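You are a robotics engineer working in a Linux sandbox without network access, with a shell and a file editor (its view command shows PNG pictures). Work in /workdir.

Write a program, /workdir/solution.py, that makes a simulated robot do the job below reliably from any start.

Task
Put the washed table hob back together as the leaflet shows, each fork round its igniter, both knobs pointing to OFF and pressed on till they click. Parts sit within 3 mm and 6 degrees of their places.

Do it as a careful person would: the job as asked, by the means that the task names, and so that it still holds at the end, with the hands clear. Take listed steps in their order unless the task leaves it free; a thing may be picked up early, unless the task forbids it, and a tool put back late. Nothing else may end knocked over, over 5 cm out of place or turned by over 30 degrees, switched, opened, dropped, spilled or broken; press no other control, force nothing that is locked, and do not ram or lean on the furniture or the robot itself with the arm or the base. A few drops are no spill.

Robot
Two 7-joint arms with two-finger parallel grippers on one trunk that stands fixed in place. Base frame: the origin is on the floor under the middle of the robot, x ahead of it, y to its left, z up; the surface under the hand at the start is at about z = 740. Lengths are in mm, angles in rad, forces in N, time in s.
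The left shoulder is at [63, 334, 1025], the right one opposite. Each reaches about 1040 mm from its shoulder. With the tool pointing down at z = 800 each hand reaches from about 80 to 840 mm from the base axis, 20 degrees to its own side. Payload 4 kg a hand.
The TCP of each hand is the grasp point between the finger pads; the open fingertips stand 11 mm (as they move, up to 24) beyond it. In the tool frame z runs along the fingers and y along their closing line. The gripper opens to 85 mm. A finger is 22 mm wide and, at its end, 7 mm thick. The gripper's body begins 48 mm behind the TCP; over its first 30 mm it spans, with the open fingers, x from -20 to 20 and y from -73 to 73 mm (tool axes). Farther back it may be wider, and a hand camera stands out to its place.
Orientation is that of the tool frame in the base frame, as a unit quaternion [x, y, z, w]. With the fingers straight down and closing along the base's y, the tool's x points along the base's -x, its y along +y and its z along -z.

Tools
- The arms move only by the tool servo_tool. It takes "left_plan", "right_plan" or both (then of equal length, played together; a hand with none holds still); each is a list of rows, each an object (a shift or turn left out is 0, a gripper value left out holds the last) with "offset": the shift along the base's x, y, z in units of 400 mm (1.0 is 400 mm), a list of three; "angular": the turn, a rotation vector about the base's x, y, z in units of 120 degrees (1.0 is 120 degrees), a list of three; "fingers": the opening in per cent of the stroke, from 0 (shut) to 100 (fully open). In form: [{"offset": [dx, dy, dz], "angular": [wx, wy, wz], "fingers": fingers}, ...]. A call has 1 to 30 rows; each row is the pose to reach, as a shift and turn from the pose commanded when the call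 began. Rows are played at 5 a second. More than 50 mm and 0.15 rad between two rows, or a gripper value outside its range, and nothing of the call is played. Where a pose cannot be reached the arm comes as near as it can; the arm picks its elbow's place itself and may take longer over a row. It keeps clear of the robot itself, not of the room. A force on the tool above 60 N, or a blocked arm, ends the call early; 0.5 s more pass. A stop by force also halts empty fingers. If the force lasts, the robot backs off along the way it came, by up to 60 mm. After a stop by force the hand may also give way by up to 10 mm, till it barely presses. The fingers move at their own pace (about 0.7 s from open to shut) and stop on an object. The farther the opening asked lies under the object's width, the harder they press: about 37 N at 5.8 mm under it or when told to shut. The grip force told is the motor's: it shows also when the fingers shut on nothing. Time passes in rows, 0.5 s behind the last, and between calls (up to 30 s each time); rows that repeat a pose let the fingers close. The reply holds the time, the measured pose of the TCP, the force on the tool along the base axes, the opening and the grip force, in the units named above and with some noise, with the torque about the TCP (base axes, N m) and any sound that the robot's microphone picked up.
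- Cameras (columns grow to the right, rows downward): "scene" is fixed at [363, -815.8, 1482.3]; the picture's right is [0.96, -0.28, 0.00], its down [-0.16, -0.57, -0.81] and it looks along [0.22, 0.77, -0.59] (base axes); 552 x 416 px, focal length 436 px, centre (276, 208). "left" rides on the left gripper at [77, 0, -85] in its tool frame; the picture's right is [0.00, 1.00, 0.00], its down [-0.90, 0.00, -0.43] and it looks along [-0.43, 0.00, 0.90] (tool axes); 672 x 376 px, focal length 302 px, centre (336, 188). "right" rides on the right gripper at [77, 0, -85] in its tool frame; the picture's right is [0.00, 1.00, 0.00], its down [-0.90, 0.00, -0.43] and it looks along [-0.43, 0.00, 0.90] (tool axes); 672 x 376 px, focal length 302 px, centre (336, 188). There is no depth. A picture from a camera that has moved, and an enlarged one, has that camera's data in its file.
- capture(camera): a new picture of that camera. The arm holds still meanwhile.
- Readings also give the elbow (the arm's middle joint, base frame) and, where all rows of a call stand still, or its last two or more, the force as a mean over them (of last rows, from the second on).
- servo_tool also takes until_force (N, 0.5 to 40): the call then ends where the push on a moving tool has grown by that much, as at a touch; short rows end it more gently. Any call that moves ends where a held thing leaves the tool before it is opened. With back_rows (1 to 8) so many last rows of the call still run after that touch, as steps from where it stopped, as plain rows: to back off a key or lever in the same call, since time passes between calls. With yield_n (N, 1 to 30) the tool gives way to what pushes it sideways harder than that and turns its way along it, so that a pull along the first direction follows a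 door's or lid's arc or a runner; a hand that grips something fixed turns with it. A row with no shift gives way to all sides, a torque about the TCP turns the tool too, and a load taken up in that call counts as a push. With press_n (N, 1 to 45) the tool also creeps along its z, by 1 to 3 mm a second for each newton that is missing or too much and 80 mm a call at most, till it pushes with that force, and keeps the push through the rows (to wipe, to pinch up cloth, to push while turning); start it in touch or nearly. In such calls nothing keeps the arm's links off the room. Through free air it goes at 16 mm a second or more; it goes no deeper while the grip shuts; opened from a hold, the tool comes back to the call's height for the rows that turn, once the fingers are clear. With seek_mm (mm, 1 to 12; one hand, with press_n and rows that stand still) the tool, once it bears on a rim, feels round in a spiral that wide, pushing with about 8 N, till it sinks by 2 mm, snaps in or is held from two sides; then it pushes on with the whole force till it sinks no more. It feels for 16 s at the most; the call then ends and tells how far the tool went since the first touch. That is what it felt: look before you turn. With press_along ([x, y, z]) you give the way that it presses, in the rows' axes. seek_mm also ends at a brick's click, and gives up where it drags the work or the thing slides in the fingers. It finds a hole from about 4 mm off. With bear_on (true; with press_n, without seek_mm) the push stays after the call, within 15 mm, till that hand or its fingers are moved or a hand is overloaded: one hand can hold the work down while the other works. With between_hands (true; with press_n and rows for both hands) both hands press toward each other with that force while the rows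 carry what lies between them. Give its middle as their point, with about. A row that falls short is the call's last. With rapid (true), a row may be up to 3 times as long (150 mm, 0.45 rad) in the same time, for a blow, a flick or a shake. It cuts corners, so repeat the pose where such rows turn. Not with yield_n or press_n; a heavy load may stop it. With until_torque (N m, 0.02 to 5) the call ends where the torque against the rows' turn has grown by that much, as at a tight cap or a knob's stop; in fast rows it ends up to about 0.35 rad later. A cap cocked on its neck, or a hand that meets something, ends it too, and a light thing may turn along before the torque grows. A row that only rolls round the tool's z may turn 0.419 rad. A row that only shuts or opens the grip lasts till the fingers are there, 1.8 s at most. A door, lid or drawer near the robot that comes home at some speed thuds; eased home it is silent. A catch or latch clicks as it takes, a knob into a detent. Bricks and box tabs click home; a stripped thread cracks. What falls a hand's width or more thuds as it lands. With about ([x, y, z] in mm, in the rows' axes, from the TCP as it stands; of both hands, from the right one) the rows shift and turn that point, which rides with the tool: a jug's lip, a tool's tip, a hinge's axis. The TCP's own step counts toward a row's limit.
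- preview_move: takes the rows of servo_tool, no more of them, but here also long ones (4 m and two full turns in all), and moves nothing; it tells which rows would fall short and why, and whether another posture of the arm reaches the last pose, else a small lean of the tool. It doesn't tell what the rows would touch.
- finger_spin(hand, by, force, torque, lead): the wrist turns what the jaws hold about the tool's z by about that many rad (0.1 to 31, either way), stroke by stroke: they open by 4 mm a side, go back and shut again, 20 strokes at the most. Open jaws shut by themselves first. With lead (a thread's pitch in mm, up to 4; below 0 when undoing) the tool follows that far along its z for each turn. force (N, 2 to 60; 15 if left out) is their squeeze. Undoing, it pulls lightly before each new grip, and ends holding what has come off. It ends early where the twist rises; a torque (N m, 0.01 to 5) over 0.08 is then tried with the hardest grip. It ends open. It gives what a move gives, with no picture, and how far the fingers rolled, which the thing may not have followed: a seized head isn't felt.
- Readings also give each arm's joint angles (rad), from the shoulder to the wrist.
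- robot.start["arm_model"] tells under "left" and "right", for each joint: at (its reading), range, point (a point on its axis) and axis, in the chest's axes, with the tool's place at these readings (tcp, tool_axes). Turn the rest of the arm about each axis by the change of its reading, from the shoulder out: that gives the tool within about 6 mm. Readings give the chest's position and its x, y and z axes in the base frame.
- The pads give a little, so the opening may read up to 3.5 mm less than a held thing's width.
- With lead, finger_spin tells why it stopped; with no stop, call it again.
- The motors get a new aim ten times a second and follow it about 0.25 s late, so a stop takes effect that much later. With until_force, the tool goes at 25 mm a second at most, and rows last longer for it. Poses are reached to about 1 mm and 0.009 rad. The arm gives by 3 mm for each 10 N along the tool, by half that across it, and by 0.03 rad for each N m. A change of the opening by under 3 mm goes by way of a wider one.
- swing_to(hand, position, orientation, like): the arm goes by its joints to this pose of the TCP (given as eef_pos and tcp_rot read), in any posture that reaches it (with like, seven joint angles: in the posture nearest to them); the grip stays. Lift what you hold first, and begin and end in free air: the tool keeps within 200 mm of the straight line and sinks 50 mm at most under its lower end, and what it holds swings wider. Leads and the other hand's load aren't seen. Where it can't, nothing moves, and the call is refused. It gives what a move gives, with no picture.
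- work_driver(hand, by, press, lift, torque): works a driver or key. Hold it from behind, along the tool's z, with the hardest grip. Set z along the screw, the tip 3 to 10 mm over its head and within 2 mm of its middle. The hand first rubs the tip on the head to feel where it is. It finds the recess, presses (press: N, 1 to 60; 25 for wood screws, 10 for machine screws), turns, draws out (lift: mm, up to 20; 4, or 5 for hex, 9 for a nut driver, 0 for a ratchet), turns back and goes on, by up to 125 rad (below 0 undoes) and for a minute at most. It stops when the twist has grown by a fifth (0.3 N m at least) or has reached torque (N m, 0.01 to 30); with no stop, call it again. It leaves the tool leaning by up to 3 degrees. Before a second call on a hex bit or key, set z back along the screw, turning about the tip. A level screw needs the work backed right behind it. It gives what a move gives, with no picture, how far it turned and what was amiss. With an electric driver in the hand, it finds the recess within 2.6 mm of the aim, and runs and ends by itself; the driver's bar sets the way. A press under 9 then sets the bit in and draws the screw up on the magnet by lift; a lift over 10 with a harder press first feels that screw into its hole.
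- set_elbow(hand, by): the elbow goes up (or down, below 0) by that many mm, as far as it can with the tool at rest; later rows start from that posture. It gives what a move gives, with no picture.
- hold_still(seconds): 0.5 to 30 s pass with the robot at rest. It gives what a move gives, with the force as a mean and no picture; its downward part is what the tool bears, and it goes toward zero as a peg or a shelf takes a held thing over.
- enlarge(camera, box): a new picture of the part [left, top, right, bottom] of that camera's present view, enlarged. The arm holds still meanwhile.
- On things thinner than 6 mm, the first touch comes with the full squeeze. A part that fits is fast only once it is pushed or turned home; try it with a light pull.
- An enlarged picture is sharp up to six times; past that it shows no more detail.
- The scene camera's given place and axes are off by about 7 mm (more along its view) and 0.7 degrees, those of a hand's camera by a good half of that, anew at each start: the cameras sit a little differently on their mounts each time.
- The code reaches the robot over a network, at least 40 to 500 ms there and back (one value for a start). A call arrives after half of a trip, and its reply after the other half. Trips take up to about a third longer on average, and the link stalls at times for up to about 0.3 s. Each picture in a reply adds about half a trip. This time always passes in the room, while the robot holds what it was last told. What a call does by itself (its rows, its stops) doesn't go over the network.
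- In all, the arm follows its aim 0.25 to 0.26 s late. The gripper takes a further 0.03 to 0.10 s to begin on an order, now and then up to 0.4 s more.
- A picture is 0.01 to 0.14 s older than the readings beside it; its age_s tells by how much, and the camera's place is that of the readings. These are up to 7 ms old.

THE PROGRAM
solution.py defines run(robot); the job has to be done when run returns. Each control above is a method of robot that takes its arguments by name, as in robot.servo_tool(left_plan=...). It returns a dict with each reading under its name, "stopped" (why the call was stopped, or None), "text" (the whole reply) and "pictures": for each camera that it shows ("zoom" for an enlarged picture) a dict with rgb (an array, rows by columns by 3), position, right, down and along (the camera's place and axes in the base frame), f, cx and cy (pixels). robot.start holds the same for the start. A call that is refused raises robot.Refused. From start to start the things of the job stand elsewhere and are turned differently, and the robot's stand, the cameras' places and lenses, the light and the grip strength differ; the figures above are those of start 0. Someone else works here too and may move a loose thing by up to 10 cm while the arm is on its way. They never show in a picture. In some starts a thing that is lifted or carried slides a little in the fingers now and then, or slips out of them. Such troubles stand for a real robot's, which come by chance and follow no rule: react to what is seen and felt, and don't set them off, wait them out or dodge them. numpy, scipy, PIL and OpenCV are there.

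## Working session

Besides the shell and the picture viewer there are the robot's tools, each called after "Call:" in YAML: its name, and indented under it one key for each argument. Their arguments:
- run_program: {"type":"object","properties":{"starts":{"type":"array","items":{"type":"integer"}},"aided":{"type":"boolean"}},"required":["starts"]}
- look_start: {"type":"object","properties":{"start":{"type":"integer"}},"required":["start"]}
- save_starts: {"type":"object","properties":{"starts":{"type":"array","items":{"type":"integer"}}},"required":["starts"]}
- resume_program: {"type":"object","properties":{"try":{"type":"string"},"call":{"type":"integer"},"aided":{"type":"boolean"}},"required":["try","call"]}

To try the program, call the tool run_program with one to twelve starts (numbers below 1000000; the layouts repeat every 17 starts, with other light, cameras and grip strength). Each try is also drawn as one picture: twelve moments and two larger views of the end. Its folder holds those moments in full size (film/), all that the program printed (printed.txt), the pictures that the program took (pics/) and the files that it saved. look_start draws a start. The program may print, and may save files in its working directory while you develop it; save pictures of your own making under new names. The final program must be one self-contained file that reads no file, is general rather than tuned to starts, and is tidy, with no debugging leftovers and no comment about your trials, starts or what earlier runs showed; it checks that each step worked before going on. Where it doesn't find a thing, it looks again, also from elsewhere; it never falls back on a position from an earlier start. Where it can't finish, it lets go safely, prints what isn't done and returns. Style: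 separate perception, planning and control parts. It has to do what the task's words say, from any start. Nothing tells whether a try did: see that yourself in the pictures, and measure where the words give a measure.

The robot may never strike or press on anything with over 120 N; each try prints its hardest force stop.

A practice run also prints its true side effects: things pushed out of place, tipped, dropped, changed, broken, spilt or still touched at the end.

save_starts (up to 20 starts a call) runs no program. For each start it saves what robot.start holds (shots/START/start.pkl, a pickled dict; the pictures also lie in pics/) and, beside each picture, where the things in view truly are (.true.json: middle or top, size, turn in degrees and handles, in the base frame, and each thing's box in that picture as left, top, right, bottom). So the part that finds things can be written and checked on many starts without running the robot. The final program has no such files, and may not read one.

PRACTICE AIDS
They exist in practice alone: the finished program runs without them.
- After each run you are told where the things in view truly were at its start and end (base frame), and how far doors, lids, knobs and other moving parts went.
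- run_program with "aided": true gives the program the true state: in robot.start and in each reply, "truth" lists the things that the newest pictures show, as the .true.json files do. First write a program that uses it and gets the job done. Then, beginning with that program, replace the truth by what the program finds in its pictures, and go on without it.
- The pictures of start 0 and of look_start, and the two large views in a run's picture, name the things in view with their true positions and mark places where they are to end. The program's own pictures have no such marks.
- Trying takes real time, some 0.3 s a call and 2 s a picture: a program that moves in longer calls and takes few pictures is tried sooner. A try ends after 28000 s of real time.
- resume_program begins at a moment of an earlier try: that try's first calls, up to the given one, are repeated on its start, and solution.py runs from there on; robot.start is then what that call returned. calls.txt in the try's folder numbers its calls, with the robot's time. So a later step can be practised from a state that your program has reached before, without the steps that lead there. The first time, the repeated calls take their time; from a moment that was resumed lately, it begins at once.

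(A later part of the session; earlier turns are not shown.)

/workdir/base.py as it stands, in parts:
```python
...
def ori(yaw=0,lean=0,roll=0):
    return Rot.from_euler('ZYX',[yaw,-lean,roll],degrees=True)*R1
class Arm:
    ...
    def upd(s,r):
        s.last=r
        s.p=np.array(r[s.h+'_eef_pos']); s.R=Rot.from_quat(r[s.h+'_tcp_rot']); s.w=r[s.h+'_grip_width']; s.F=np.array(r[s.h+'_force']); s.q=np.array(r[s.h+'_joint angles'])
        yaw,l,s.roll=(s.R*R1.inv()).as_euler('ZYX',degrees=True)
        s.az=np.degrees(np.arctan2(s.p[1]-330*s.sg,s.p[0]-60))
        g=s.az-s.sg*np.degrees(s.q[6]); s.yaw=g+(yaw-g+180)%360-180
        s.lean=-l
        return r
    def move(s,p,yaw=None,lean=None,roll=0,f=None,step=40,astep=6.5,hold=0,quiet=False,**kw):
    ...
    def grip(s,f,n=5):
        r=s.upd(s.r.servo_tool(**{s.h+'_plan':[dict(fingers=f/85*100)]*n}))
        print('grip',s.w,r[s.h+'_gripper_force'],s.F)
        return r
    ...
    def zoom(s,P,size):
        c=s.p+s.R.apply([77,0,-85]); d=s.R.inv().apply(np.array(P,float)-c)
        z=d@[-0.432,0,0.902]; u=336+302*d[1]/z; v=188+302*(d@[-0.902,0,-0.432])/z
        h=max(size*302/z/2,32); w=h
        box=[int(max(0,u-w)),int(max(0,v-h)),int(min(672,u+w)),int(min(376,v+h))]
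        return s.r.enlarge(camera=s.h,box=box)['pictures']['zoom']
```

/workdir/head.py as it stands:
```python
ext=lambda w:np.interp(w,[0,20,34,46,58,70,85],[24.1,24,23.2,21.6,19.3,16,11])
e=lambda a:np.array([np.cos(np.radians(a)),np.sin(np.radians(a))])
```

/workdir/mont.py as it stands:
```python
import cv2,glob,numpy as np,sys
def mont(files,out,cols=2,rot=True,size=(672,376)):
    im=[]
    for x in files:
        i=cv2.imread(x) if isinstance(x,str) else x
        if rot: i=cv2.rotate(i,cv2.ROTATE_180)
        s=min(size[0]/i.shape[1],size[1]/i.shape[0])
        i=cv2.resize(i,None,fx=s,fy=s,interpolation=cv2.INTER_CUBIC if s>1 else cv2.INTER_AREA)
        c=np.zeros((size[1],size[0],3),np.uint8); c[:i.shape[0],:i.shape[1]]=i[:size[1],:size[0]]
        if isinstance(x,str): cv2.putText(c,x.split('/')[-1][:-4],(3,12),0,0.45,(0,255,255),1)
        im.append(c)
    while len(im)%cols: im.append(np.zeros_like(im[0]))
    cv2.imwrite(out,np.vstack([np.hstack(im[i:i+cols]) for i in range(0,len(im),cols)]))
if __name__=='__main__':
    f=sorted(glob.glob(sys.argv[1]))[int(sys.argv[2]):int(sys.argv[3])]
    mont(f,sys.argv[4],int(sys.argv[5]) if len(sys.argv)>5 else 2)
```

Call:
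run_program:
  starts: [6]
  aided: true

```text
start 6: the program ran to its end; ended at 286 s after 254 calls; force stops 0; side effects: none; picture: runs/012_start6/film.png
truly, at the start (base frame, mm): table hob middle [634.0, 94.0, 780.0], turned -94.0 degrees; drip pan middle [518.0, 514.0, 745.0], turned -91.0 degrees; large burner head middle [353.0, 367.0, 751.0], turned -125.0 degrees; large flame ring middle [388.0, 200.0, 745.0], turned -59.0 degrees; large flame cover middle [287.0, 83.0, 747.0], turned -169.0 degrees; pan support middle [702.0, 434.0, 770.0], turned 90.0 degrees; drip pan middle [380.0, -194.0, 745.0], turned 92.0 degrees; small burner head middle [439.0, 4.0, 751.0], turned 169.0 degrees; small flame ring middle [389.0, 115.0, 745.0], turned -1.0 degrees; small flame cover middle [346.0, -44.0, 747.0], turned -88.0 degrees; pan support middle [833.0, -260.0, 770.0], turned -77.0 degrees; hob knob middle [439.0, 355.0, 754.0], turned 81.0 degrees; hob knob middle [593.0, -212.0, 754.0], turned -5.0 degrees
truly, at the end (base frame, mm): table hob middle [634.0, 94.0, 780.0], turned -94.0 degrees; drip pan middle [495.0, 457.0, 745.0], turned -89.0 degrees; large burner head middle [353.0, 367.0, 751.0], turned -125.0 degrees; large flame ring middle [388.0, 200.0, 745.0], turned -59.0 degrees; large flame cover middle [287.0, 83.0, 747.0], turned -169.0 degrees; pan support middle [702.0, 434.0, 770.0], turned 90.0 degrees; drip pan middle [380.0, -194.0, 745.0], turned 92.0 degrees; small burner head middle [439.0, 4.0, 751.0], turned 169.0 degrees; small flame ring middle [389.0, 115.0, 745.0], turned -1.0 degrees; small flame cover middle [346.0, -44.0, 747.0], turned -88.0 degrees; pan support middle [833.0, -260.0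, 770.0], turned -77.0 degrees; hob knob middle [439.0, 355.0, 754.0], turned 81.0 degrees; hob knob middle [593.0, -212.0, 754.0], turned -5.0 degrees
annulus rel 231 touch 0.1 w 0.2 0.2 F [0.  0.5 4.9] tilt 0 z 745.0 shift [-12. -67.]
annulus rel 235 touch 0.0 w 34.7 34.7 F [ 0.7 -0.5  6.8] tilt 0 z 773.0 shift [-1.  0.]
annulus rel 239 touch 0.1 w 35.1 35.1 F [ 0.9 -0.1  3.5] tilt 1 z 773.0 shift [-2. -1.]
annulus rel 243 touch 0.0 w 35.9 35.9 F [0.  0.5 3. ] tilt 0 z 773.0 shift [-1.  0.]
annulus rel 248 touch -0.1 w 36.5 36.5 F [ 0.4 -0.6  2.7] tilt 0 z 773.0 shift [-1. -1.]
annulus rel 252 touch 0.0 w 36.2 32.7 F [-1.2  0.4  4.3] tilt 15 z 764.0 shift [-2.  2.]
annulus rel 256 touch 0.0 w 35.3 35.3 F [ 1.4 -0.1  3.4] tilt 0 z 773.0 shift [0. 1.]
annulus rel 259 touch -0.1 w 34.5 34.5 F [-0.7  1.3  5. ] tilt 0 z 773.0 shift [-1.  1.]
annulus+4 rel 231 touch 0.5 w 36.3 36.3 F [-0.2  1.6  2.9] tilt 1 z 773.0 shift [0. 1.]
annulus+4 rel 236 touch 0.1 w 34.8 34.8 F [-0.9 -0.5  6.3] tilt 1 z 774.0 shift [-1.  1.]
annulus+4 rel 242 touch 0.1 w 36.5 36.5 F [0.1 0.2 2.4] tilt 1 z 773.0 shift [0. 0.]
annulus+4 rel 248 touch 0.0 w 36.9 36.9 F [-0.2  0.1  3. ] tilt 0 z 773.0 shift [0. 0.]
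annulus+4 rel 254 touch 0.1 w 35.9 35.9 F [ 0.3 -0.3  4.9] tilt 1 z 775.0 shift [0. 0.]
rim37 rel 260 touch 1.9 w 2.4 2.8 F [ 0.  -0.2  2.5] tilt 10 z 762.0 shift [-4.  2.]
rim37 rel 265 touch -20.3 w 0.0 0.0 F [ 0.  -0.2 -0.1] tilt 0 z 745.0 shift [0. 0.]
rim37 rel 271 touch -48.7 w 0.2 0.2 F [-0.3  0.4 -0.2] tilt 0 z 745.0 shift [0. 0.]
rim37 rel 277 touch -81.7 w 0.0 0.0 F [0.  1.1 0.3] tilt 0 z 745.0 shift [0. 0.]
rim25 rel 259 touch 0.9 w 3.0 2.4 F [2.  0.  1.4] tilt 12 z 759.0 shift [-4.  0.]
rim25 rel 265 touch 0.9 w 4.5 3.7 F [-0.9  0.2  3.3] tilt 11 z 760.0 shift [-4.  3.]
rim25 rel 269 touch 0.5 w 5.1 4.5 F [-0.5  0.4  0.3] tilt 11 z 762.0 shift [-4.  0.]
rim25 rel 275 touch 1.3 w 4.1 3.7 F [0.8 1.  3. ] tilt 11 z 760.0 shift [-3. -3.]
```

```bash
cd /workdir; cat base.py head.py > solution.py; cat >> solution.py <<'EOF'
def run(robot):
    L=Arm(robot,'right')
    def pan(r): return min([t for t in r['truth'] if t['name']=='drip pan'],key=lambda t:t['centre'][1])
    t=pan(robot.start)
    L.move([*t['centre'][:2],950],90,0,quiet=True)
    def trial(tag,phi,roll,lean,rt,zt,wopen):
        nonlocal t
        c=np.array(t['centre'][:2]); yaw=phi-90; R=ori(yaw,lean,roll); zax=R.apply([0,0,1])
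        tip=np.r_[c+rt*e(phi),740+zt]; p=tip-zax*ext(wopen)
        if lean: p=p+8*np.r_[e(yaw),0]
        mv=lambda p,**k:L.move(p,yaw,lean,roll,quiet=True,**k)
        mv(p+[0,0,25],f=wopen,hold=1); mv(p+[0,0,13],hold=1)
        mv(p-[0,0,5],until_force=3); d=(p-L.p)[2]; y0=t['yaw']
        r=L.upd(robot.servo_tool(left_plan=None,right_plan=[dict(fingers=0)]*4) if 0 else robot.servo_tool(right_plan=[dict(fingers=0)]*4)); w0=L.w; F=L.F; q=L.p
        mv(q+[0,0,20],step=10); w1=L.w
        if abs(w1-w0)<1 and w1>20:
            rows=[dict(offset=list(np.array(o)/400)) for o in ([0,0,35],[40,0,35],[80,0,35],[40,0,35],[0,40,35],[0,0,35],[0,0,0])]
            L.upd(robot.servo_tool(right_plan=rows))
        w2=L.w
        mv(q-[0,0,2],until_force=3); L.upd(robot.servo_tool(right_plan=[dict(fingers=wopen/.85)]*3)); mv(L.p+[0,0,40])
        t=pan(robot.capture(camera='right'))
        print(tag,'ph %.0f'%((phi-y0)%22.5),'touch %.1f'%d,'w',w0,w1,w2,'Fz',F[2],'shift',np.array(t['centre'][:2])-c)
    for phi in range(170,194,2): trial('r4',phi,4,0,59.6,2,46)
    for phi in range(170,194,2): trial('r7',phi,7,0,59.6,3.6,46)
    for phi in range(170,194,3): trial('r0',phi,0,0,59.6,0,46)
    for phi in range(170,194,3): trial('r4 l10',phi,4,10,59.6,4,46)
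EOF
```

```text
(no output)
```

Call:
run_program:
  starts: [1]
  aided: true

```text
start 1: the program crashed; ended at 10 s after 7 calls; force stops 0; side effects: hob pan small is still touched; picture: runs/013_start1/film.png
truly, at the start (base frame, mm): table hob middle [718.0, 31.0, 780.0], turned 82.0 degrees; drip pan middle [520.0, 468.0, 745.0], turned -14.0 degrees; large burner head middle [392.0, 264.0, 751.0], turned 153.0 degrees; large flame ring middle [571.0, 320.0, 745.0], turned -117.0 degrees; large flame cover middle [397.0, 166.0, 747.0], turned -98.0 degrees; pan support middle [755.0, 436.0, 770.0], turned -48.0 degrees; drip pan middle [473.0, -303.0, 745.0], turned -109.0 degrees; small burner head middle [479.0, -145.0, 751.0], turned 25.0 degrees; small flame ring middle [373.0, -6.0, 745.0], turned -74.0 degrees; small flame cover middle [434.0, 80.0, 747.0], turned 42.0 degrees; pan support middle [805.0, -372.0, 770.0], turned 116.0 degrees; hob knob middle [513.0, 171.0, 754.0], turned 106.0 degrees; hob knob middle [462.0, -2.0, 754.0], turned 172.0 degrees
truly, at the end (base frame, mm): table hob middle [718.0, 31.0, 780.0], turned 82.0 degrees; drip pan middle [520.0, 468.0, 745.0], turned -14.0 degrees; large burner head middle [392.0, 264.0, 751.0], turned 153.0 degrees; large flame ring middle [571.0, 320.0, 745.0], turned -117.0 degrees; large flame cover middle [397.0, 166.0, 747.0], turned -98.0 degrees; pan support middle [755.0, 436.0, 770.0], turned -48.0 degrees; drip pan middle [474.0, -304.0, 764.0], turned -110.0 degrees; small burner head middle [479.0, -145.0, 751.0], turned 25.0 degrees; small flame ring middle [373.0, -6.0, 745.0], turned -74.0 degrees; small flame cover middle [434.0, 80.0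, 747.0], turned 42.0 degrees; pan support middle [805.0, -372.0, 770.0], turned 116.0 degrees; hob knob middle [513.0, 171.0, 754.0], turned 106.0 degrees; hob knob middle [462.0, -2.0, 754.0], turned 172.0 degrees
Traceback (most recent call last):
  File "solution.py", line 70, in run
    for phi in range(170,194,2): trial('r4',phi,4,0,59.6,2,46)
                                 ~~~~~^^^^^^^^^^^^^^^^^^^^^^^^
  File "solution.py", line 65, in trial
    L.upd(robot.servo_tool(right_plan=rows))
          ~~~~~~~~~~~~~~~~^^^^^^^^^^^^^^^^^
Refused: row 5 steps farther than a row can; nothing moved
```

```bash
cd /workdir; head -22 runs/013_start1/printed.txt | cut -c1-100
```

```text
Traceback (most recent call last):
  File "solution.py", line 70, in run
    for phi in range(170,194,2): trial('r4',phi,4,0,59.6,2,46)
                                 ~~~~~^^^^^^^^^^^^^^^^^^^^^^^^
  File "solution.py", line 65, in trial
    L.upd(robot.servo_tool(right_plan=rows))
          ~~~~~~~~~~~~~~~~^^^^^^^^^^^^^^^^^
Refused: row 5 steps farther than a row can; nothing moved
```

```bash
cd /workdir; sed -i 's/\[40,0,35\],\[0,40,35\],\[0,0,35\]/[40,0,35],[10,30,35],[0,0,35]/' solution.py
```

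```text
(no output)
```

Call:
run_program:
  starts: [1]
  aided: true

```text
start 1: the program ran to its end; ended at 502 s after 397 calls; force stops 0; side effects: none; picture: runs/014_start1/film.png
truly, at the start (base frame, mm): table hob middle [718.0, 31.0, 780.0], turned 82.0 degrees; drip pan middle [520.0, 468.0, 745.0], turned -14.0 degrees; large burner head middle [392.0, 264.0, 751.0], turned 153.0 degrees; large flame ring middle [571.0, 320.0, 745.0], turned -117.0 degrees; large flame cover middle [397.0, 166.0, 747.0], turned -98.0 degrees; pan support middle [755.0, 436.0, 770.0], turned -48.0 degrees; drip pan middle [473.0, -303.0, 745.0], turned -109.0 degrees; small burner head middle [479.0, -145.0, 751.0], turned 25.0 degrees; small flame ring middle [373.0, -6.0, 745.0], turned -74.0 degrees; small flame cover middle [434.0, 80.0, 747.0], turned 42.0 degrees; pan support middle [805.0, -372.0, 770.0], turned 116.0 degrees; hob knob middle [513.0, 171.0, 754.0], turned 106.0 degrees; hob knob middle [462.0, -2.0, 754.0], turned 172.0 degrees
truly, at the end (base frame, mm): table hob middle [718.0, 31.0, 780.0], turned 82.0 degrees; drip pan middle [520.0, 468.0, 745.0], turned -14.0 degrees; large burner head middle [392.0, 264.0, 751.0], turned 153.0 degrees; large flame ring middle [571.0, 320.0, 745.0], turned -117.0 degrees; large flame cover middle [397.0, 166.0, 747.0], turned -98.0 degrees; pan support middle [755.0, 436.0, 770.0], turned -48.0 degrees; drip pan middle [591.0, -260.0, 745.0], turned -101.0 degrees; small burner head middle [479.0, -145.0, 751.0], turned 25.0 degrees; small flame ring middle [373.0, -6.0, 745.0], turned -74.0 degrees; small flame cover middle [434.0, 80.0, 747.0], turned 42.0 degrees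; pan support middle [805.0, -372.0, 770.0], turned 116.0 degrees; hob knob middle [513.0, 171.0, 754.0], turned 106.0 degrees; hob knob middle [462.0, -2.0, 754.0], turned 172.0 degrees
r4 ph 9 touch 0.1 w 35.3 35.3 35.3 Fz 4.4 shift [0. 0.]
r4 ph 12 touch -0.1 w 34.9 34.9 34.9 Fz 3.3 shift [ 1. -1.]
r4 ph 13 touch 0.2 w 35.1 35.1 35.1 Fz 5.8 shift [ 1. -1.]
r4 ph 15 touch 0.4 w 36.1 35.7 35.7 Fz 2.5 shift [ 1. -1.]
r4 ph 17 touch 0.0 w 36.5 36.5 36.5 Fz 3.1 shift [0. 0.]
r4 ph 19 touch 0.0 w 36.4 36.4 36.4 Fz 3.8 shift [1. 0.]
r4 ph 21 touch 0.0 w 36.7 36.7 36.7 Fz 3.7 shift [ 1. -1.]
r4 ph 2 touch 0.2 w 36.6 36.6 36.6 Fz 3.4 shift [1. 0.]
r4 ph 4 touch 0.2 w 36.5 36.5 36.5 Fz 2.5 shift [1. 1.]
r4 ph 4 touch 0.2 w 36.6 36.6 36.6 Fz 2.3 shift [1. 1.]
r4 ph 6 touch 0.1 w 36.1 36.1 36.1 Fz 2.8 shift [ 1. -1.]
r4 ph 10 touch 0.2 w 35.1 35.1 35.1 Fz 3.6 shift [0. 1.]
r7 ph 10 touch 0.1 w 35.0 35.0 0.0 Fz 3.6 shift [50.  3.]
r7 ph 15 touch 0.5 w 36.1 36.1 36.1 Fz 5.5 shift [ 1. -2.]
r7 ph 17 touch 0.1 w 37.0 37.0 0.0 Fz 3.4 shift [13. -3.]
r7 ph 20 touch 0.3 w 37.1 37.1 37.1 Fz 2.7 shift [1. 0.]
r7 ph 22 touch 0.0 w 36.6 36.6 36.6 Fz 3.3 shift [ 1. -1.]
r7 ph 2 touch 0.2 w 36.6 36.5 0.0 Fz 4.2 shift [-14.   0.]
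r7 ph 4 touch 0.3 w 36.7 36.7 36.5 Fz 2.3 shift [1. 0.]
r7 ph 6 touch 0.2 w 37.0 36.5 36.5 Fz 2.4 shift [1. 0.]
r7 ph 8 touch 0.2 w 35.8 35.8 35.8 Fz 5.1 shift [ 1. -1.]
r7 ph 10 touch 0.2 w 35.3 35.3 35.3 Fz 4.7 shift [1. 0.]
r7 ph 12 touch 0.1 w 35.3 35.3 35.3 Fz 1.4 shift [1. 1.]
r7 ph 14 touch 0.2 w 35.9 35.9 0.0 Fz 2.7 shift [36. 43.]
r0 ph 13 touch -0.2 w 34.7 34.7 0.1 Fz 5.0 shift [24. 10.]
r0 ph 10 touch -0.1 w 34.8 34.8 34.8 Fz 6.3 shift [-1.  1.]
r0 ph 13 touch -0.2 w 34.7 34.7 34.7 Fz 5.2 shift [ 0. -1.]
r0 ph 16 touch 0.0 w 35.8 35.8 35.8 Fz 5.2 shift [ 0. -1.]
r0 ph 20 touch 0.0 w 36.3 36.3 36.3 Fz 3.4 shift [ 0. -2.]
r0 ph 2 touch -0.2 w 36.0 36.0 36.0 Fz 3.7 shift [-1. -1.]
r0 ph 4 touch 0.0 w 36.1 36.1 36.1 Fz 3.4 shift [-1.  0.]
r0 ph 6 touch 0.0 w 35.4 35.4 0.0 Fz 5.1 shift [25.  2.]
r4 l10 ph 6 touch 0.2 w 34.9 33.7 33.7 Fz 1.2 shift [-1. -4.]
r4 l10 ph 14 touch 0.6 w 33.9 33.9 0.0 Fz 4.4 shift [19.  2.]
r4 l10 ph 14 touch 0.4 w 34.0 34.0 34.0 Fz 2.0 shift [0. 0.]
r4 l10 ph 17 touch 0.2 w 34.3 34.2 34.2 Fz 2.6 shift [1. 1.]
r4 l10 ph 17 touch 0.4 w 34.3 34.3 34.3 Fz 2.2 shift [0. 1.]
r4 l10 ph 17 touch -0.1 w 34.3 0.0 0.0 Fz 3.0 shift [-16.  -2.]
r4 l10 ph 20 touch 0.3 w 35.2 0.0 0.0 Fz 3.9 shift [-17.   1.]
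r4 l10 ph 21 touch 0.1 w 35.3 0.0 0.0 Fz 3.8 shift [-16.  -2.]
```

```bash
cd /workdir; head -14 runs/014_start1/printed.txt | cut -c1-100
```

```text
r4 ph 9 touch 0.1 w 35.3 35.3 35.3 Fz 4.4 shift [0. 0.]
r4 ph 12 touch -0.1 w 34.9 34.9 34.9 Fz 3.3 shift [ 1. -1.]
r4 ph 13 touch 0.2 w 35.1 35.1 35.1 Fz 5.8 shift [ 1. -1.]
r4 ph 15 touch 0.4 w 36.1 35.7 35.7 Fz 2.5 shift [ 1. -1.]
r4 ph 17 touch 0.0 w 36.5 36.5 36.5 Fz 3.1 shift [0. 0.]
r4 ph 19 touch 0.0 w 36.4 36.4 36.4 Fz 3.8 shift [1. 0.]
r4 ph 21 touch 0.0 w 36.7 36.7 36.7 Fz 3.7 shift [ 1. -1.]
r4 ph 2 touch 0.2 w 36.6 36.6 36.6 Fz 3.4 shift [1. 0.]
r4 ph 4 touch 0.2 w 36.5 36.5 36.5 Fz 2.5 shift [1. 1.]
r4 ph 4 touch 0.2 w 36.6 36.6 36.6 Fz 2.3 shift [1. 1.]
r4 ph 6 touch 0.1 w 36.1 36.1 36.1 Fz 2.8 shift [ 1. -1.]
r4 ph 10 touch 0.2 w 35.1 35.1 35.1 Fz 3.6 shift [0. 1.]
r7 ph 10 touch 0.1 w 35.0 35.0 0.0 Fz 3.6 shift [50.  3.]
r7 ph 15 touch 0.5 w 36.1 36.1 36.1 Fz 5.5 shift [ 1. -2.]
```

```bash
cd /workdir; tail -3 runs/008_start6/calls.txt; cat base.py head.py > solution.py; cat >> solution.py <<'EOF'
def run(robot):
    L=Arm(robot,'left')
    O=np.array([651.5,92.6]); hy=-93.6
    H=lambda u,v:O+u*e(hy)+v*e(hy+90)
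    S=H(-40,-120); yaw=hy-90
    def see():
        r=robot.capture(camera='left'); print([(t['centre'],t['yaw'],t['tilt'],t['foot_top_z']) for t in r['truth'] if t['name']=='hob knob'][:1])
    def extra(r): print('   ',{k:v for k,v in r.items() if not k.startswith(('left','right','chest')) and k not in('text','truth','pictures')}, L.p, L.F, L.w)
    L.move([*S,848],yaw,0,hold=1); L.move([*S,848],yaw,0,hold=1); see(); print(S)
    for f in (3,3,3,5,5,5,10):
        r=L.move([*L.p[:2],820],yaw,0,until_force=f,quiet=True); extra(r)
        r=L.upd(robot.hold_still(seconds=0.6)); extra(r)
    see()
    L.grip(30); L.move(L.p+[0,0,60]); see()
    L.zoom([*S,800],80)
EOF
```

```text
115 172.0 s hold_still
116 174.9 s servo_tool
117 177.9 s servo_tool
```

Call:
resume_program:
  try: "008_start6"
  call: 117
  aided: true

```text
start 6: the program ran to its end; ended at 199 s after 22 calls; force stops 0; side effects: none; picture: runs/015_start6/film.png
truly, at the start (base frame, mm): table hob middle [634.0, 94.0, 780.0], turned -94.0 degrees; drip pan middle [518.0, 514.0, 745.0], turned -91.0 degrees; large burner head middle [353.0, 367.0, 751.0], turned -125.0 degrees; large flame ring middle [388.0, 200.0, 745.0], turned -59.0 degrees; large flame cover middle [287.0, 83.0, 747.0], turned -169.0 degrees; pan support middle [702.0, 434.0, 770.0], turned 90.0 degrees; drip pan middle [380.0, -194.0, 745.0], turned 92.0 degrees; small burner head middle [439.0, 4.0, 751.0], turned 169.0 degrees; small flame ring middle [389.0, 115.0, 745.0], turned -1.0 degrees; small flame cover middle [346.0, -44.0, 747.0], turned -88.0 degrees; pan support middle [833.0, -260.0, 770.0], turned -77.0 degrees; hob knob middle [439.0, 355.0, 754.0], turned 81.0 degrees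; hob knob middle [593.0, -212.0, 754.0], turned -5.0 degrees
truly, at the end (base frame, mm): table hob middle [634.0, 94.0, 780.0], turned -94.0 degrees; drip pan middle [520.0, 512.0, 745.0], turned -93.0 degrees; large burner head middle [653.0, 194.0, 808.0], turned -93.0 degrees; large flame cover middle [658.0, 193.0, 828.0], turned -170.0 degrees; pan support middle [658.0, 194.0, 820.0], turned 87.0 degrees; drip pan middle [380.0, -194.0, 745.0], turned 92.0 degrees; small burner head middle [439.0, 4.0, 751.0], turned 169.0 degrees; small flame ring middle [389.0, 115.0, 745.0], turned -1.0 degrees; small flame cover middle [346.0, -44.0, 747.0], turned -88.0 degrees; pan support middle [833.0, -260.0, 770.0], turned -77.0 degrees; hob knob middle [534.0, 141.0, 806.0], turned -93.0 degrees; hob knob middle [593.0, -212.0, 754.0], turned -5.0 degrees; table hob leaflet middle [908.0, 97.0, 873.0], turned -86.0 degrees
 in row 1 (left hand)': "the force on the tool changed by as much as was asked; the commanded pose now lies on the row's line, as far along as the tool got"} [534.1 140.2 845.5] [-0.4  0.3  0.5] 12.2
    {'stopped': None, 'clock': 185.3} [534.2 140.3 845.5] [-0.8  0.2  0.2] 12.2
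    {'stopped': "stopped in row 1 (left hand): the force on the tool changed by as much as was asked; the commanded pose now lies on the row's line, as far along as the tool got", 'clock': 186.4, 'stopped in row 1 (left hand)': "the force on the tool changed by as much as was asked; the commanded pose now lies on the row's line, as far along as the tool got"} [534.1 140.3 845.4] [-0.1  0.   0. ] 12.2
    {'stopped': None, 'clock': 187.6} [534.1 140.3 845.4] [-0.3  0.6  0.1] 12.2
    {'stopped': "stopped in row 1 (left hand): the force on the tool changed by as much as was asked; the commanded pose now lies on the row's line, as far along as the tool got", 'clock': 188.7, 'stopped in row 1 (left hand)': "the force on the tool changed by as much as was asked; the commanded pose now lies on the row's line, as far along as the tool got"} [534.  140.3 845.4] [-0.5  0.   0.6] 12.2
    {'stopped': None, 'clock': 189.9} [534.1 140.3 845.4] [0.  0.6 0.6] 12.2
    {'stopped': "stopped in row 1 (left hand): the force on the tool changed by as much as was asked; the commanded pose now lies on the row's line, as far along as the tool got", 'clock': 191.0, 'stopped in row 1 (left hand)': "the force on the tool changed by as much as was asked; the commanded pose now lies on the row's line, as far along as the tool got"} [534.  140.4 845.3] [-1.   0.1  0.5] 12.2
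    {'stopped': None, 'clock': 192.3} [534.  140.4 845.3] [-1.3 -0.2 -0.5] 12.2
    {'stopped': "stopped in row 1 (left hand): the force on the tool changed by as much as was asked; the commanded pose now lies on the row's line, as far along as the tool got", 'clock': 193.8, 'heard': 'snap', 'stopped in row 1 (left hand)': "the force on the tool changed by as much as was asked; the commanded pose now lies on the row's line, as far along as the tool got"} [533.5 140.8 834.8] [ 0.3  1.6 -0.1] 12.2
    {'stopped': None, 'clock': 195.1} [533.5 140.8 834.8] [-3.   0.3  1.7] 12.2
[([534.0, 141.0, 806.0], -93.0, 0, [792.0, 821.0])]
grip 30.2 0.1 [0.5 0.2 0. ]
left -> [534.4 140.7 894.9] -183 0 err [-0.5 -0.2  0.5] 0.0 -0.1 q [-0.05  0.74 -0.76  1.49  0.55  1.12  2.39] w 30.2 F [-0.4 -0.4 -0.3] 
[([534.0, 141.0, 806.0], -93.0, 0, [792.0, 820.0])]
```

```bash
cd /workdir; head -9 runs/015_start6/printed.txt | sed 's/"[^"]*"//g' | cut -c1-200; python3 -c "
import mont,glob
mont.mont(sorted(glob.glob('runs/015_start6/pics/*.png'))[-4:],'v/a.png',2,False,(560,314))"
```

```text
left -> [534.2 140.1 848. ] -184 0 err [-0.8 -0.2 -0.3] -0.3 0.1 q [-0.03  0.81 -0.72  1.54  0.6   1.02  2.35] w 12.2 F [ 0.2  0.1 -0.2] 
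left -> [534.2 140.1 848. ] -184 0 err [-0.2 -0.1  0.1] -0.2 -0.0 q [-0.04  0.81 -0.72  1.54  0.59  1.02  2.36] w 12.2 F [ 0.   0.9 -0.5] 
[([535.0, 140.0, 820.0], -94.0, 0, [806.0, 834.0])]
[534.24841337 140.05593148]
    {'stopped': , 'clock': 179.5, 'stopped in row 1 (left hand)': } [534.1 140.2 845.5] [-1.   0.1  0.3] 12.2
    {'stopped': None, 'clock': 180.8} [534.2 140.2 845.5] [-0.1  0.2  1.2] 12.2
    {'stopped': , 'clock': 181.8, 'stopped in row 1 (left hand)': } [534.2 140.2 845.6] [0.9 0.2 1. ] 12.2
    {'stopped': None, 'clock': 183.0} [534.2 140.2 845.6] [ 0.   0.1 -0.5] 12.2
    {'stopped': , 'clock': 184.1, 'stopped in row 1 (left hand)': } [534.1 140.2 845.5] [-0.4  0.3  0.5] 12.2
```

View /workdir/v/a.png

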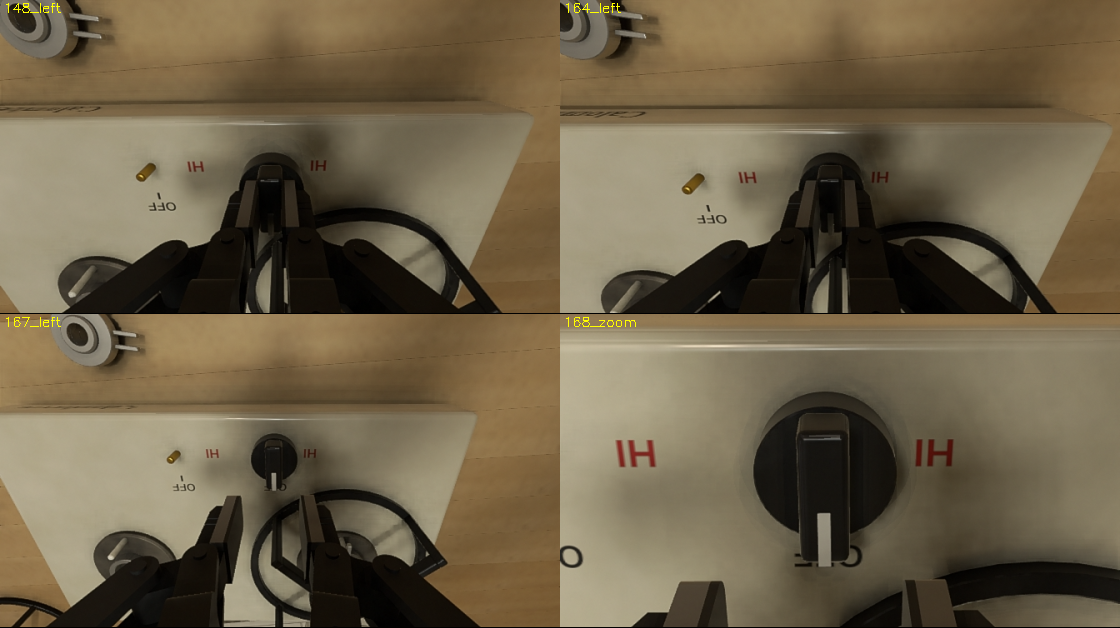

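```bash
cd /workdir; python3 -c "
import mont,glob
mont.mont([f'shots/{i}/pics/000_left.png' for i in (2,3,5,7,8,10,12,14,16)]+[f'shots/{i}/pics/000_right.png' for i in (3,11,14)],'v/a.png',3,False,(560,314))"
```

```text
(no output)
```

View /workdir/v/a.png

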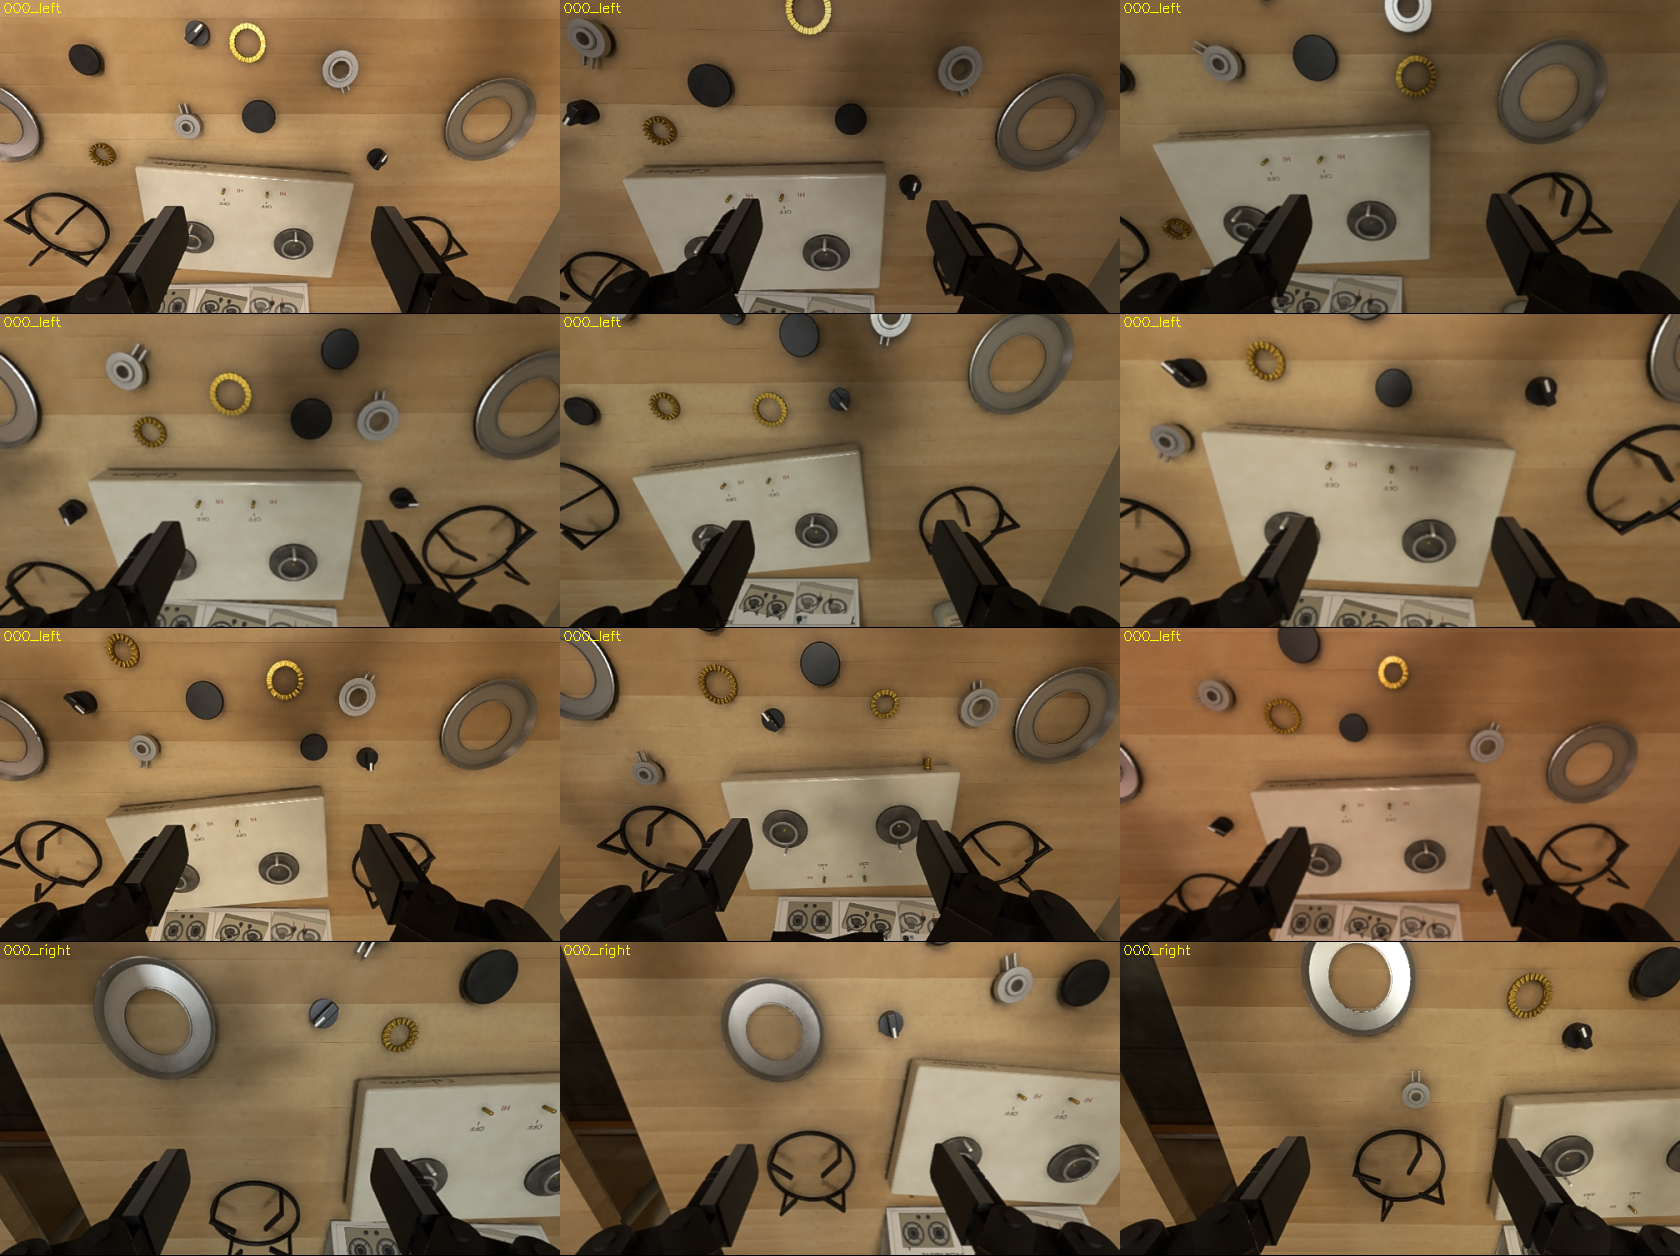

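```bash
cd /workdir; python3 - <<'EOF'
import pickle,numpy as np
from scipy.spatial.transform import Rotation as Rot
M=[];A=[]
for i in range(17):
    d=pickle.load(open(f'shots/{i}/start.pkl','rb'))
    for h in ('left','right'):
        p=d['pictures'][h]; R=Rot.from_quat(d[h+'_tcp_rot'])
        C=np.array([p['right'],p['down'],p['along']])
        M.append(C@(np.array(d[h+'_eef_pos'])-p['position'])); A.append(R.inv().apply(C))
print(np.mean(M,0),np.std(M,0)); A=np.mean(A,0); print(A, np.degrees(np.arctan2(-A[2,0],A[2,2])))
print(-np.mean(M,0)@A)
EOF
cat base.py head.py > solution.py; cat >> solution.py <<'EOF'
def run(robot):
    L=Arm(robot,'left'); Rr=Arm(robot,'right')
    D=[(h,'start',robot.start['pictures'][h],85) for h in ('left','right')]
    T={(t['name'],tuple(t['centre'])):t for t in robot.start['truth']}
    def shot(a,tag):
        r=robot.capture(camera=a.h); D.append((a.h,tag,r['pictures'][a.h],a.w))
        for t in r['truth']: T[(t['name'],tuple(t['centre']))]=t
    hob=[t for t in T.values() if t['name']=='table hob'][0]
    def cam(a,c,yaw,lean,tag):
        a.move(np.array(c)-ori(yaw,lean).apply([77,0,-85]),yaw,lean,hold=1,quiet=True); shot(a,tag)
    Rr.move([300,-450,1020],0,0,quiet=True)
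    for a,y in ((L,380),(Rr,-180)):
        cam(a,[560,y,1160],0,0,'s'); cam(a,[620,y,1160],0,28,'s')
        hy=hob['centre'][1]+a.sg*100; hx=hob['centre'][0]
        y=hy if a is L else min(hy,0)
        az=np.degrees(np.arctan2(y-330*a.sg,hx-160))
        cam(a,[hx-100,y,1040],az,35,'c')
        cam(a,[hx-190,y+80,1010],az+100,0,'c')
        cam(a,[hx-190,y-80,1010],az-100,0,'c')
        cam(a,[hx-180,y,950],az,10,'c')
        a.move([300,450*a.sg,1020],0,0,quiet=True)
    pickle.dump((D,list(T.values())),open('survey.pkl','wb'))
EOF
```

```text
[2.86732353e-02 3.27374456e+01 1.09877011e+02] [0.60842944 0.57987286 0.70225254]
[[ 6.34665190e-06  1.00000005e+00  4.52711406e-04]
 [-9.02691085e-01  2.11086271e-04 -4.30287169e-01]
 [-4.30292889e-01 -3.89222875e-04  9.02691140e-01]] 25.486104459231303
[ 7.68310968e+01  7.18298419e-03 -8.50985149e+01]
```

Call:
run_program:
  starts: [1,2,5,8,10,16]
  aided: true

```text
start 1: the program ran to its end; ended at 65 s after 31 calls; force stops 0; side effects: none; picture: runs/016_start1/film.png
truly, at the start (base frame, mm): table hob middle [718.0, 31.0, 780.0], turned 82.0 degrees; drip pan middle [520.0, 468.0, 745.0], turned -14.0 degrees; large burner head middle [392.0, 264.0, 751.0], turned 153.0 degrees; large flame ring middle [571.0, 320.0, 745.0], turned -117.0 degrees; large flame cover middle [397.0, 166.0, 747.0], turned -98.0 degrees; pan support middle [755.0, 436.0, 770.0], turned -48.0 degrees; drip pan middle [473.0, -303.0, 745.0], turned -109.0 degrees; small burner head middle [479.0, -145.0, 751.0], turned 25.0 degrees; small flame ring middle [373.0, -6.0, 745.0], turned -74.0 degrees; small flame cover middle [434.0, 80.0, 747.0], turned 42.0 degrees; pan support middle [805.0, -372.0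, 770.0], turned 116.0 degrees; hob knob middle [513.0, 171.0, 754.0], turned 106.0 degrees; hob knob middle [462.0, -2.0, 754.0], turned 172.0 degrees
truly, at the end (base frame, mm): table hob middle [718.0, 31.0, 780.0], turned 82.0 degrees; drip pan middle [520.0, 468.0, 745.0], turned -14.0 degrees; large burner head middle [392.0, 264.0, 751.0], turned 153.0 degrees; large flame ring middle [571.0, 320.0, 745.0], turned -117.0 degrees; large flame cover middle [397.0, 166.0, 747.0], turned -98.0 degrees; pan support middle [755.0, 436.0, 770.0], turned -48.0 degrees; drip pan middle [473.0, -303.0, 745.0], turned -109.0 degrees; small burner head middle [479.0, -145.0, 751.0], turned 25.0 degrees; small flame ring middle [373.0, -6.0, 745.0], turned -74.0 degrees; small flame cover middle [434.0, 80.0, 747.0], turned 42.0 degrees; pan support middle [805.0, -372.0, 770.0], turned 116.0 degrees; hob knob middle [513.0, 171.0, 754.0], turned 106.0 degrees; hob knob middle [462.0, -2.0, 754.0], turned 172.0 degrees

start 2: the program ran to its end; ended at 64 s after 31 calls; force stops 0; side effects: none; picture: runs/016_start2/film.png
truly, at the start (base frame, mm): table hob middle [707.0, 103.0, 780.0], turned -95.0 degrees; drip pan middle [484.0, 552.0, 745.0], turned -16.0 degrees; large burner head middle [399.0, 273.0, 751.0], turned 113.0 degrees; large flame ring middle [356.0, 122.0, 745.0], turned 89.0 degrees; large flame cover middle [475.0, 136.0, 747.0], turned 81.0 degrees; pan support middle [787.0, 485.0, 770.0], turned 70.0 degrees; drip pan middle [490.0, -344.0, 745.0], turned -137.0 degrees; small burner head middle [483.0, 8.0, 751.0], turned -83.0 degrees; small flame ring middle [552.0, -168.0, 745.0], turned -50.0 degrees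; small flame cover middle [381.0, -142.0, 747.0], turned -86.0 degrees; pan support middle [728.0, -296.0, 770.0], turned 89.0 degrees; hob knob middle [557.0, 362.0, 754.0], turned 64.0 degrees; hob knob middle [342.0, 45.0, 754.0], turned 41.0 degrees
truly, at the end (base frame, mm): table hob middle [707.0, 103.0, 780.0], turned -95.0 degrees; drip pan middle [484.0, 552.0, 745.0], turned -16.0 degrees; large burner head middle [399.0, 273.0, 751.0], turned 113.0 degrees; large flame ring middle [356.0, 122.0, 745.0], turned 89.0 degrees; large flame cover middle [475.0, 136.0, 747.0], turned 81.0 degrees; pan support middle [787.0, 485.0, 770.0], turned 70.0 degrees; drip pan middle [490.0, -344.0, 745.0], turned -137.0 degrees; small burner head middle [483.0, 8.0, 751.0], turned -83.0 degrees; small flame ring middle [552.0, -168.0, 745.0], turned -50.0 degrees; small flame cover middle [381.0, -142.0, 747.0], turned -86.0 degrees; pan support middle [728.0, -296.0, 770.0], turned 89.0 degrees; hob knob middle [557.0, 362.0, 754.0], turned 64.0 degrees; hob knob middle [342.0, 45.0, 754.0], turned 41.0 degrees

start 5: the program ran to its end; ended at 65 s after 31 calls; force stops 0; side effects: none; picture: runs/016_start5/film.png
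truly, at the start (base frame, mm): table hob middle [663.0, 118.0, 780.0], turned -87.0 degrees; drip pan middle [479.0, 490.0, 745.0], turned -180.0 degrees; large burner head middle [361.0, 277.0, 751.0], turned -81.0 degrees; large flame ring middle [452.0, 290.0, 745.0], turned -75.0 degrees; large flame cover middle [428.0, 151.0, 747.0], turned -119.0 degrees; pan support middle [699.0, 534.0, 770.0], turned -42.0 degrees; drip pan middle [405.0, -320.0, 745.0], turned 51.0 degrees; small burner head middle [428.0, 18.0, 751.0], turned -37.0 degrees; small flame ring middle [732.0, -159.0, 745.0], turned -52.0 degrees; small flame cover middle [450.0, -141.0, 747.0], turned -76.0 degrees; pan support middle [763.0, -323.0, 770.0], turned -83.0 degrees; hob knob middle [330.0, 200.0, 754.0], turned 6.0 degrees; hob knob middle [341.0, 96.0, 754.0], turned -111.0 degrees
truly, at the end (base frame, mm): table hob middle [663.0, 118.0, 780.0], turned -87.0 degrees; drip pan middle [479.0, 490.0, 745.0], turned -180.0 degrees; large burner head middle [361.0, 277.0, 751.0], turned -81.0 degrees; large flame ring middle [452.0, 290.0, 745.0], turned -75.0 degrees; large flame cover middle [428.0, 151.0, 747.0], turned -119.0 degrees; pan support middle [699.0, 534.0, 770.0], turned -42.0 degrees; drip pan middle [405.0, -320.0, 745.0], turned 51.0 degrees; small burner head middle [428.0, 18.0, 751.0], turned -37.0 degrees; small flame ring middle [732.0, -159.0, 745.0], turned -52.0 degrees; small flame cover middle [450.0, -141.0, 747.0], turned -76.0 degrees; pan support middle [763.0, -323.0, 770.0], turned -83.0 degrees; hob knob middle [330.0, 200.0, 754.0], turned 6.0 degrees; hob knob middle [341.0, 96.0, 754.0], turned -111.0 degrees

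start 8: the program ran to its end; ended at 75 s after 31 calls; force stops 0; side effects: none; picture: runs/016_start8/film.png
truly, at the start (base frame, mm): table hob middle [731.0, 221.0, 780.0], turned -83.0 degrees; drip pan middle [449.0, 652.0, 745.0], turned -110.0 degrees; large burner head middle [385.0, 443.0, 751.0], turned 80.0 degrees; large flame ring middle [516.0, 251.0, 745.0], turned 0.0 degrees; large flame cover middle [405.0, 311.0, 747.0], turned 42.0 degrees; pan support middle [755.0, 624.0, 770.0], turned -112.0 degrees; drip pan middle [438.0, -258.0, 745.0], turned -48.0 degrees; small burner head middle [356.0, 45.0, 751.0], turned -30.0 degrees; small flame ring middle [509.0, 74.0, 745.0], turned 18.0 degrees; small flame cover middle [516.0, -69.0, 747.0], turned 49.0 degrees; pan support middle [698.0, -174.0, 770.0], turned 160.0 degrees; hob knob middle [499.0, 370.0, 754.0], turned -48.0 degrees; hob knob middle [372.0, 215.0, 754.0], turned 162.0 degrees
truly, at the end (base frame, mm): table hob middle [731.0, 221.0, 780.0], turned -83.0 degrees; drip pan middle [449.0, 652.0, 745.0], turned -110.0 degrees; large burner head middle [385.0, 443.0, 751.0], turned 80.0 degrees; large flame ring middle [516.0, 251.0, 745.0], turned 0.0 degrees; large flame cover middle [405.0, 311.0, 747.0], turned 42.0 degrees; pan support middle [755.0, 624.0, 770.0], turned -112.0 degrees; drip pan middle [438.0, -258.0, 745.0], turned -48.0 degrees; small burner head middle [356.0, 45.0, 751.0], turned -30.0 degrees; small flame ring middle [509.0, 74.0, 745.0], turned 18.0 degrees; small flame cover middle [516.0, -69.0, 747.0], turned 49.0 degrees; pan support middle [698.0, -174.0, 770.0], turned 160.0 degrees; hob knob middle [499.0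, 370.0, 754.0], turned -48.0 degrees; hob knob middle [372.0, 215.0, 754.0], turned 162.0 degrees

start 10: the program ran to its end; ended at 62 s after 31 calls; force stops 0; side effects: none; picture: runs/016_start10/film.png
truly, at the start (base frame, mm): table hob middle [648.0, 173.0, 780.0], turned -94.0 degrees; drip pan middle [398.0, 614.0, 745.0], turned 178.0 degrees; large burner head middle [317.0, 347.0, 751.0], turned -37.0 degrees; large flame ring middle [326.0, 81.0, 745.0], turned 91.0 degrees; large flame cover middle [350.0, 191.0, 747.0], turned 130.0 degrees; pan support middle [592.0, 612.0, 770.0], turned 180.0 degrees; drip pan middle [417.0, -247.0, 745.0], turned 13.0 degrees; small burner head middle [531.0, -96.0, 751.0], turned 51.0 degrees; small flame ring middle [424.0, 62.0, 745.0], turned 94.0 degrees; small flame cover middle [456.0, 223.0, 747.0], turned -105.0 degrees; pan support middle [712.0, -231.0, 770.0], turned 109.0 degrees; hob knob middle [460.0, 415.0, 754.0], turned 119.0 degrees; hob knob middle [438.0, -38.0, 754.0], turned 131.0 degrees
truly, at the end (base frame, mm): table hob middle [648.0, 173.0, 780.0], turned -94.0 degrees; drip pan middle [398.0, 614.0, 745.0], turned 178.0 degrees; large burner head middle [317.0, 347.0, 751.0], turned -37.0 degrees; large flame ring middle [326.0, 81.0, 745.0], turned 91.0 degrees; large flame cover middle [350.0, 191.0, 747.0], turned 130.0 degrees; pan support middle [592.0, 612.0, 770.0], turned 180.0 degrees; drip pan middle [417.0, -247.0, 745.0], turned 13.0 degrees; small burner head middle [531.0, -96.0, 751.0], turned 51.0 degrees; small flame ring middle [424.0, 62.0, 745.0], turned 94.0 degrees; small flame cover middle [456.0, 223.0, 747.0], turned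 -105.0 degrees; pan support middle [712.0, -231.0, 770.0], turned 109.0 degrees; hob knob middle [460.0, 415.0, 754.0], turned 119.0 degrees

start 16: the program ran to its end; ended at 66 s after 31 calls; force stops 0; side effects: none; picture: runs/016_start16/film.png
truly, at the start (base frame, mm): table hob middle [687.0, 267.0, 780.0], turned -88.0 degrees; drip pan middle [530.0, 669.0, 745.0], turned -175.0 degrees; large burner head middle [485.0, 472.0, 751.0], turned -107.0 degrees; large flame ring middle [442.0, 126.0, 745.0], turned -85.0 degrees; large flame cover middle [332.0, 175.0, 747.0], turned -177.0 degrees; pan support middle [747.0, 715.0, 770.0], turned 112.0 degrees; drip pan middle [527.0, -232.0, 745.0], turned 2.0 degrees; small burner head middle [409.0, 24.0, 751.0], turned 13.0 degrees; small flame ring middle [375.0, 311.0, 745.0], turned -32.0 degrees; small flame cover middle [460.0, 244.0, 747.0], turned 115.0 degrees; pan support middle [878.0, -123.0, 770.0], turned 8.0 degrees; hob knob middle [825.0, 531.0, 754.0], turned 49.0 degrees; hob knob middle [657.0, -37.0, 754.0], turned 143.0 degrees
truly, at the end (base frame, mm): table hob middle [687.0, 267.0, 780.0], turned -88.0 degrees; drip pan middle [530.0, 669.0, 745.0], turned -175.0 degrees; large burner head middle [485.0, 472.0, 751.0], turned -107.0 degrees; large flame ring middle [442.0, 126.0, 745.0], turned -85.0 degrees; large flame cover middle [332.0, 175.0, 747.0], turned -177.0 degrees; pan support middle [747.0, 715.0, 770.0], turned 112.0 degrees; drip pan middle [527.0, -232.0, 745.0], turned 2.0 degrees; small burner head middle [409.0, 24.0, 751.0], turned 13.0 degrees; small flame ring middle [375.0, 311.0, 745.0], turned -32.0 degrees; small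 flame cover middle [460.0, 244.0, 747.0], turned 115.0 degrees; pan support middle [878.0, -123.0, 770.0], turned 8.0 degrees; hob knob middle [825.0, 531.0, 754.0], turned 49.0 degrees; hob knob middle [657.0, -37.0, 754.0], turned 143.0 degrees
```

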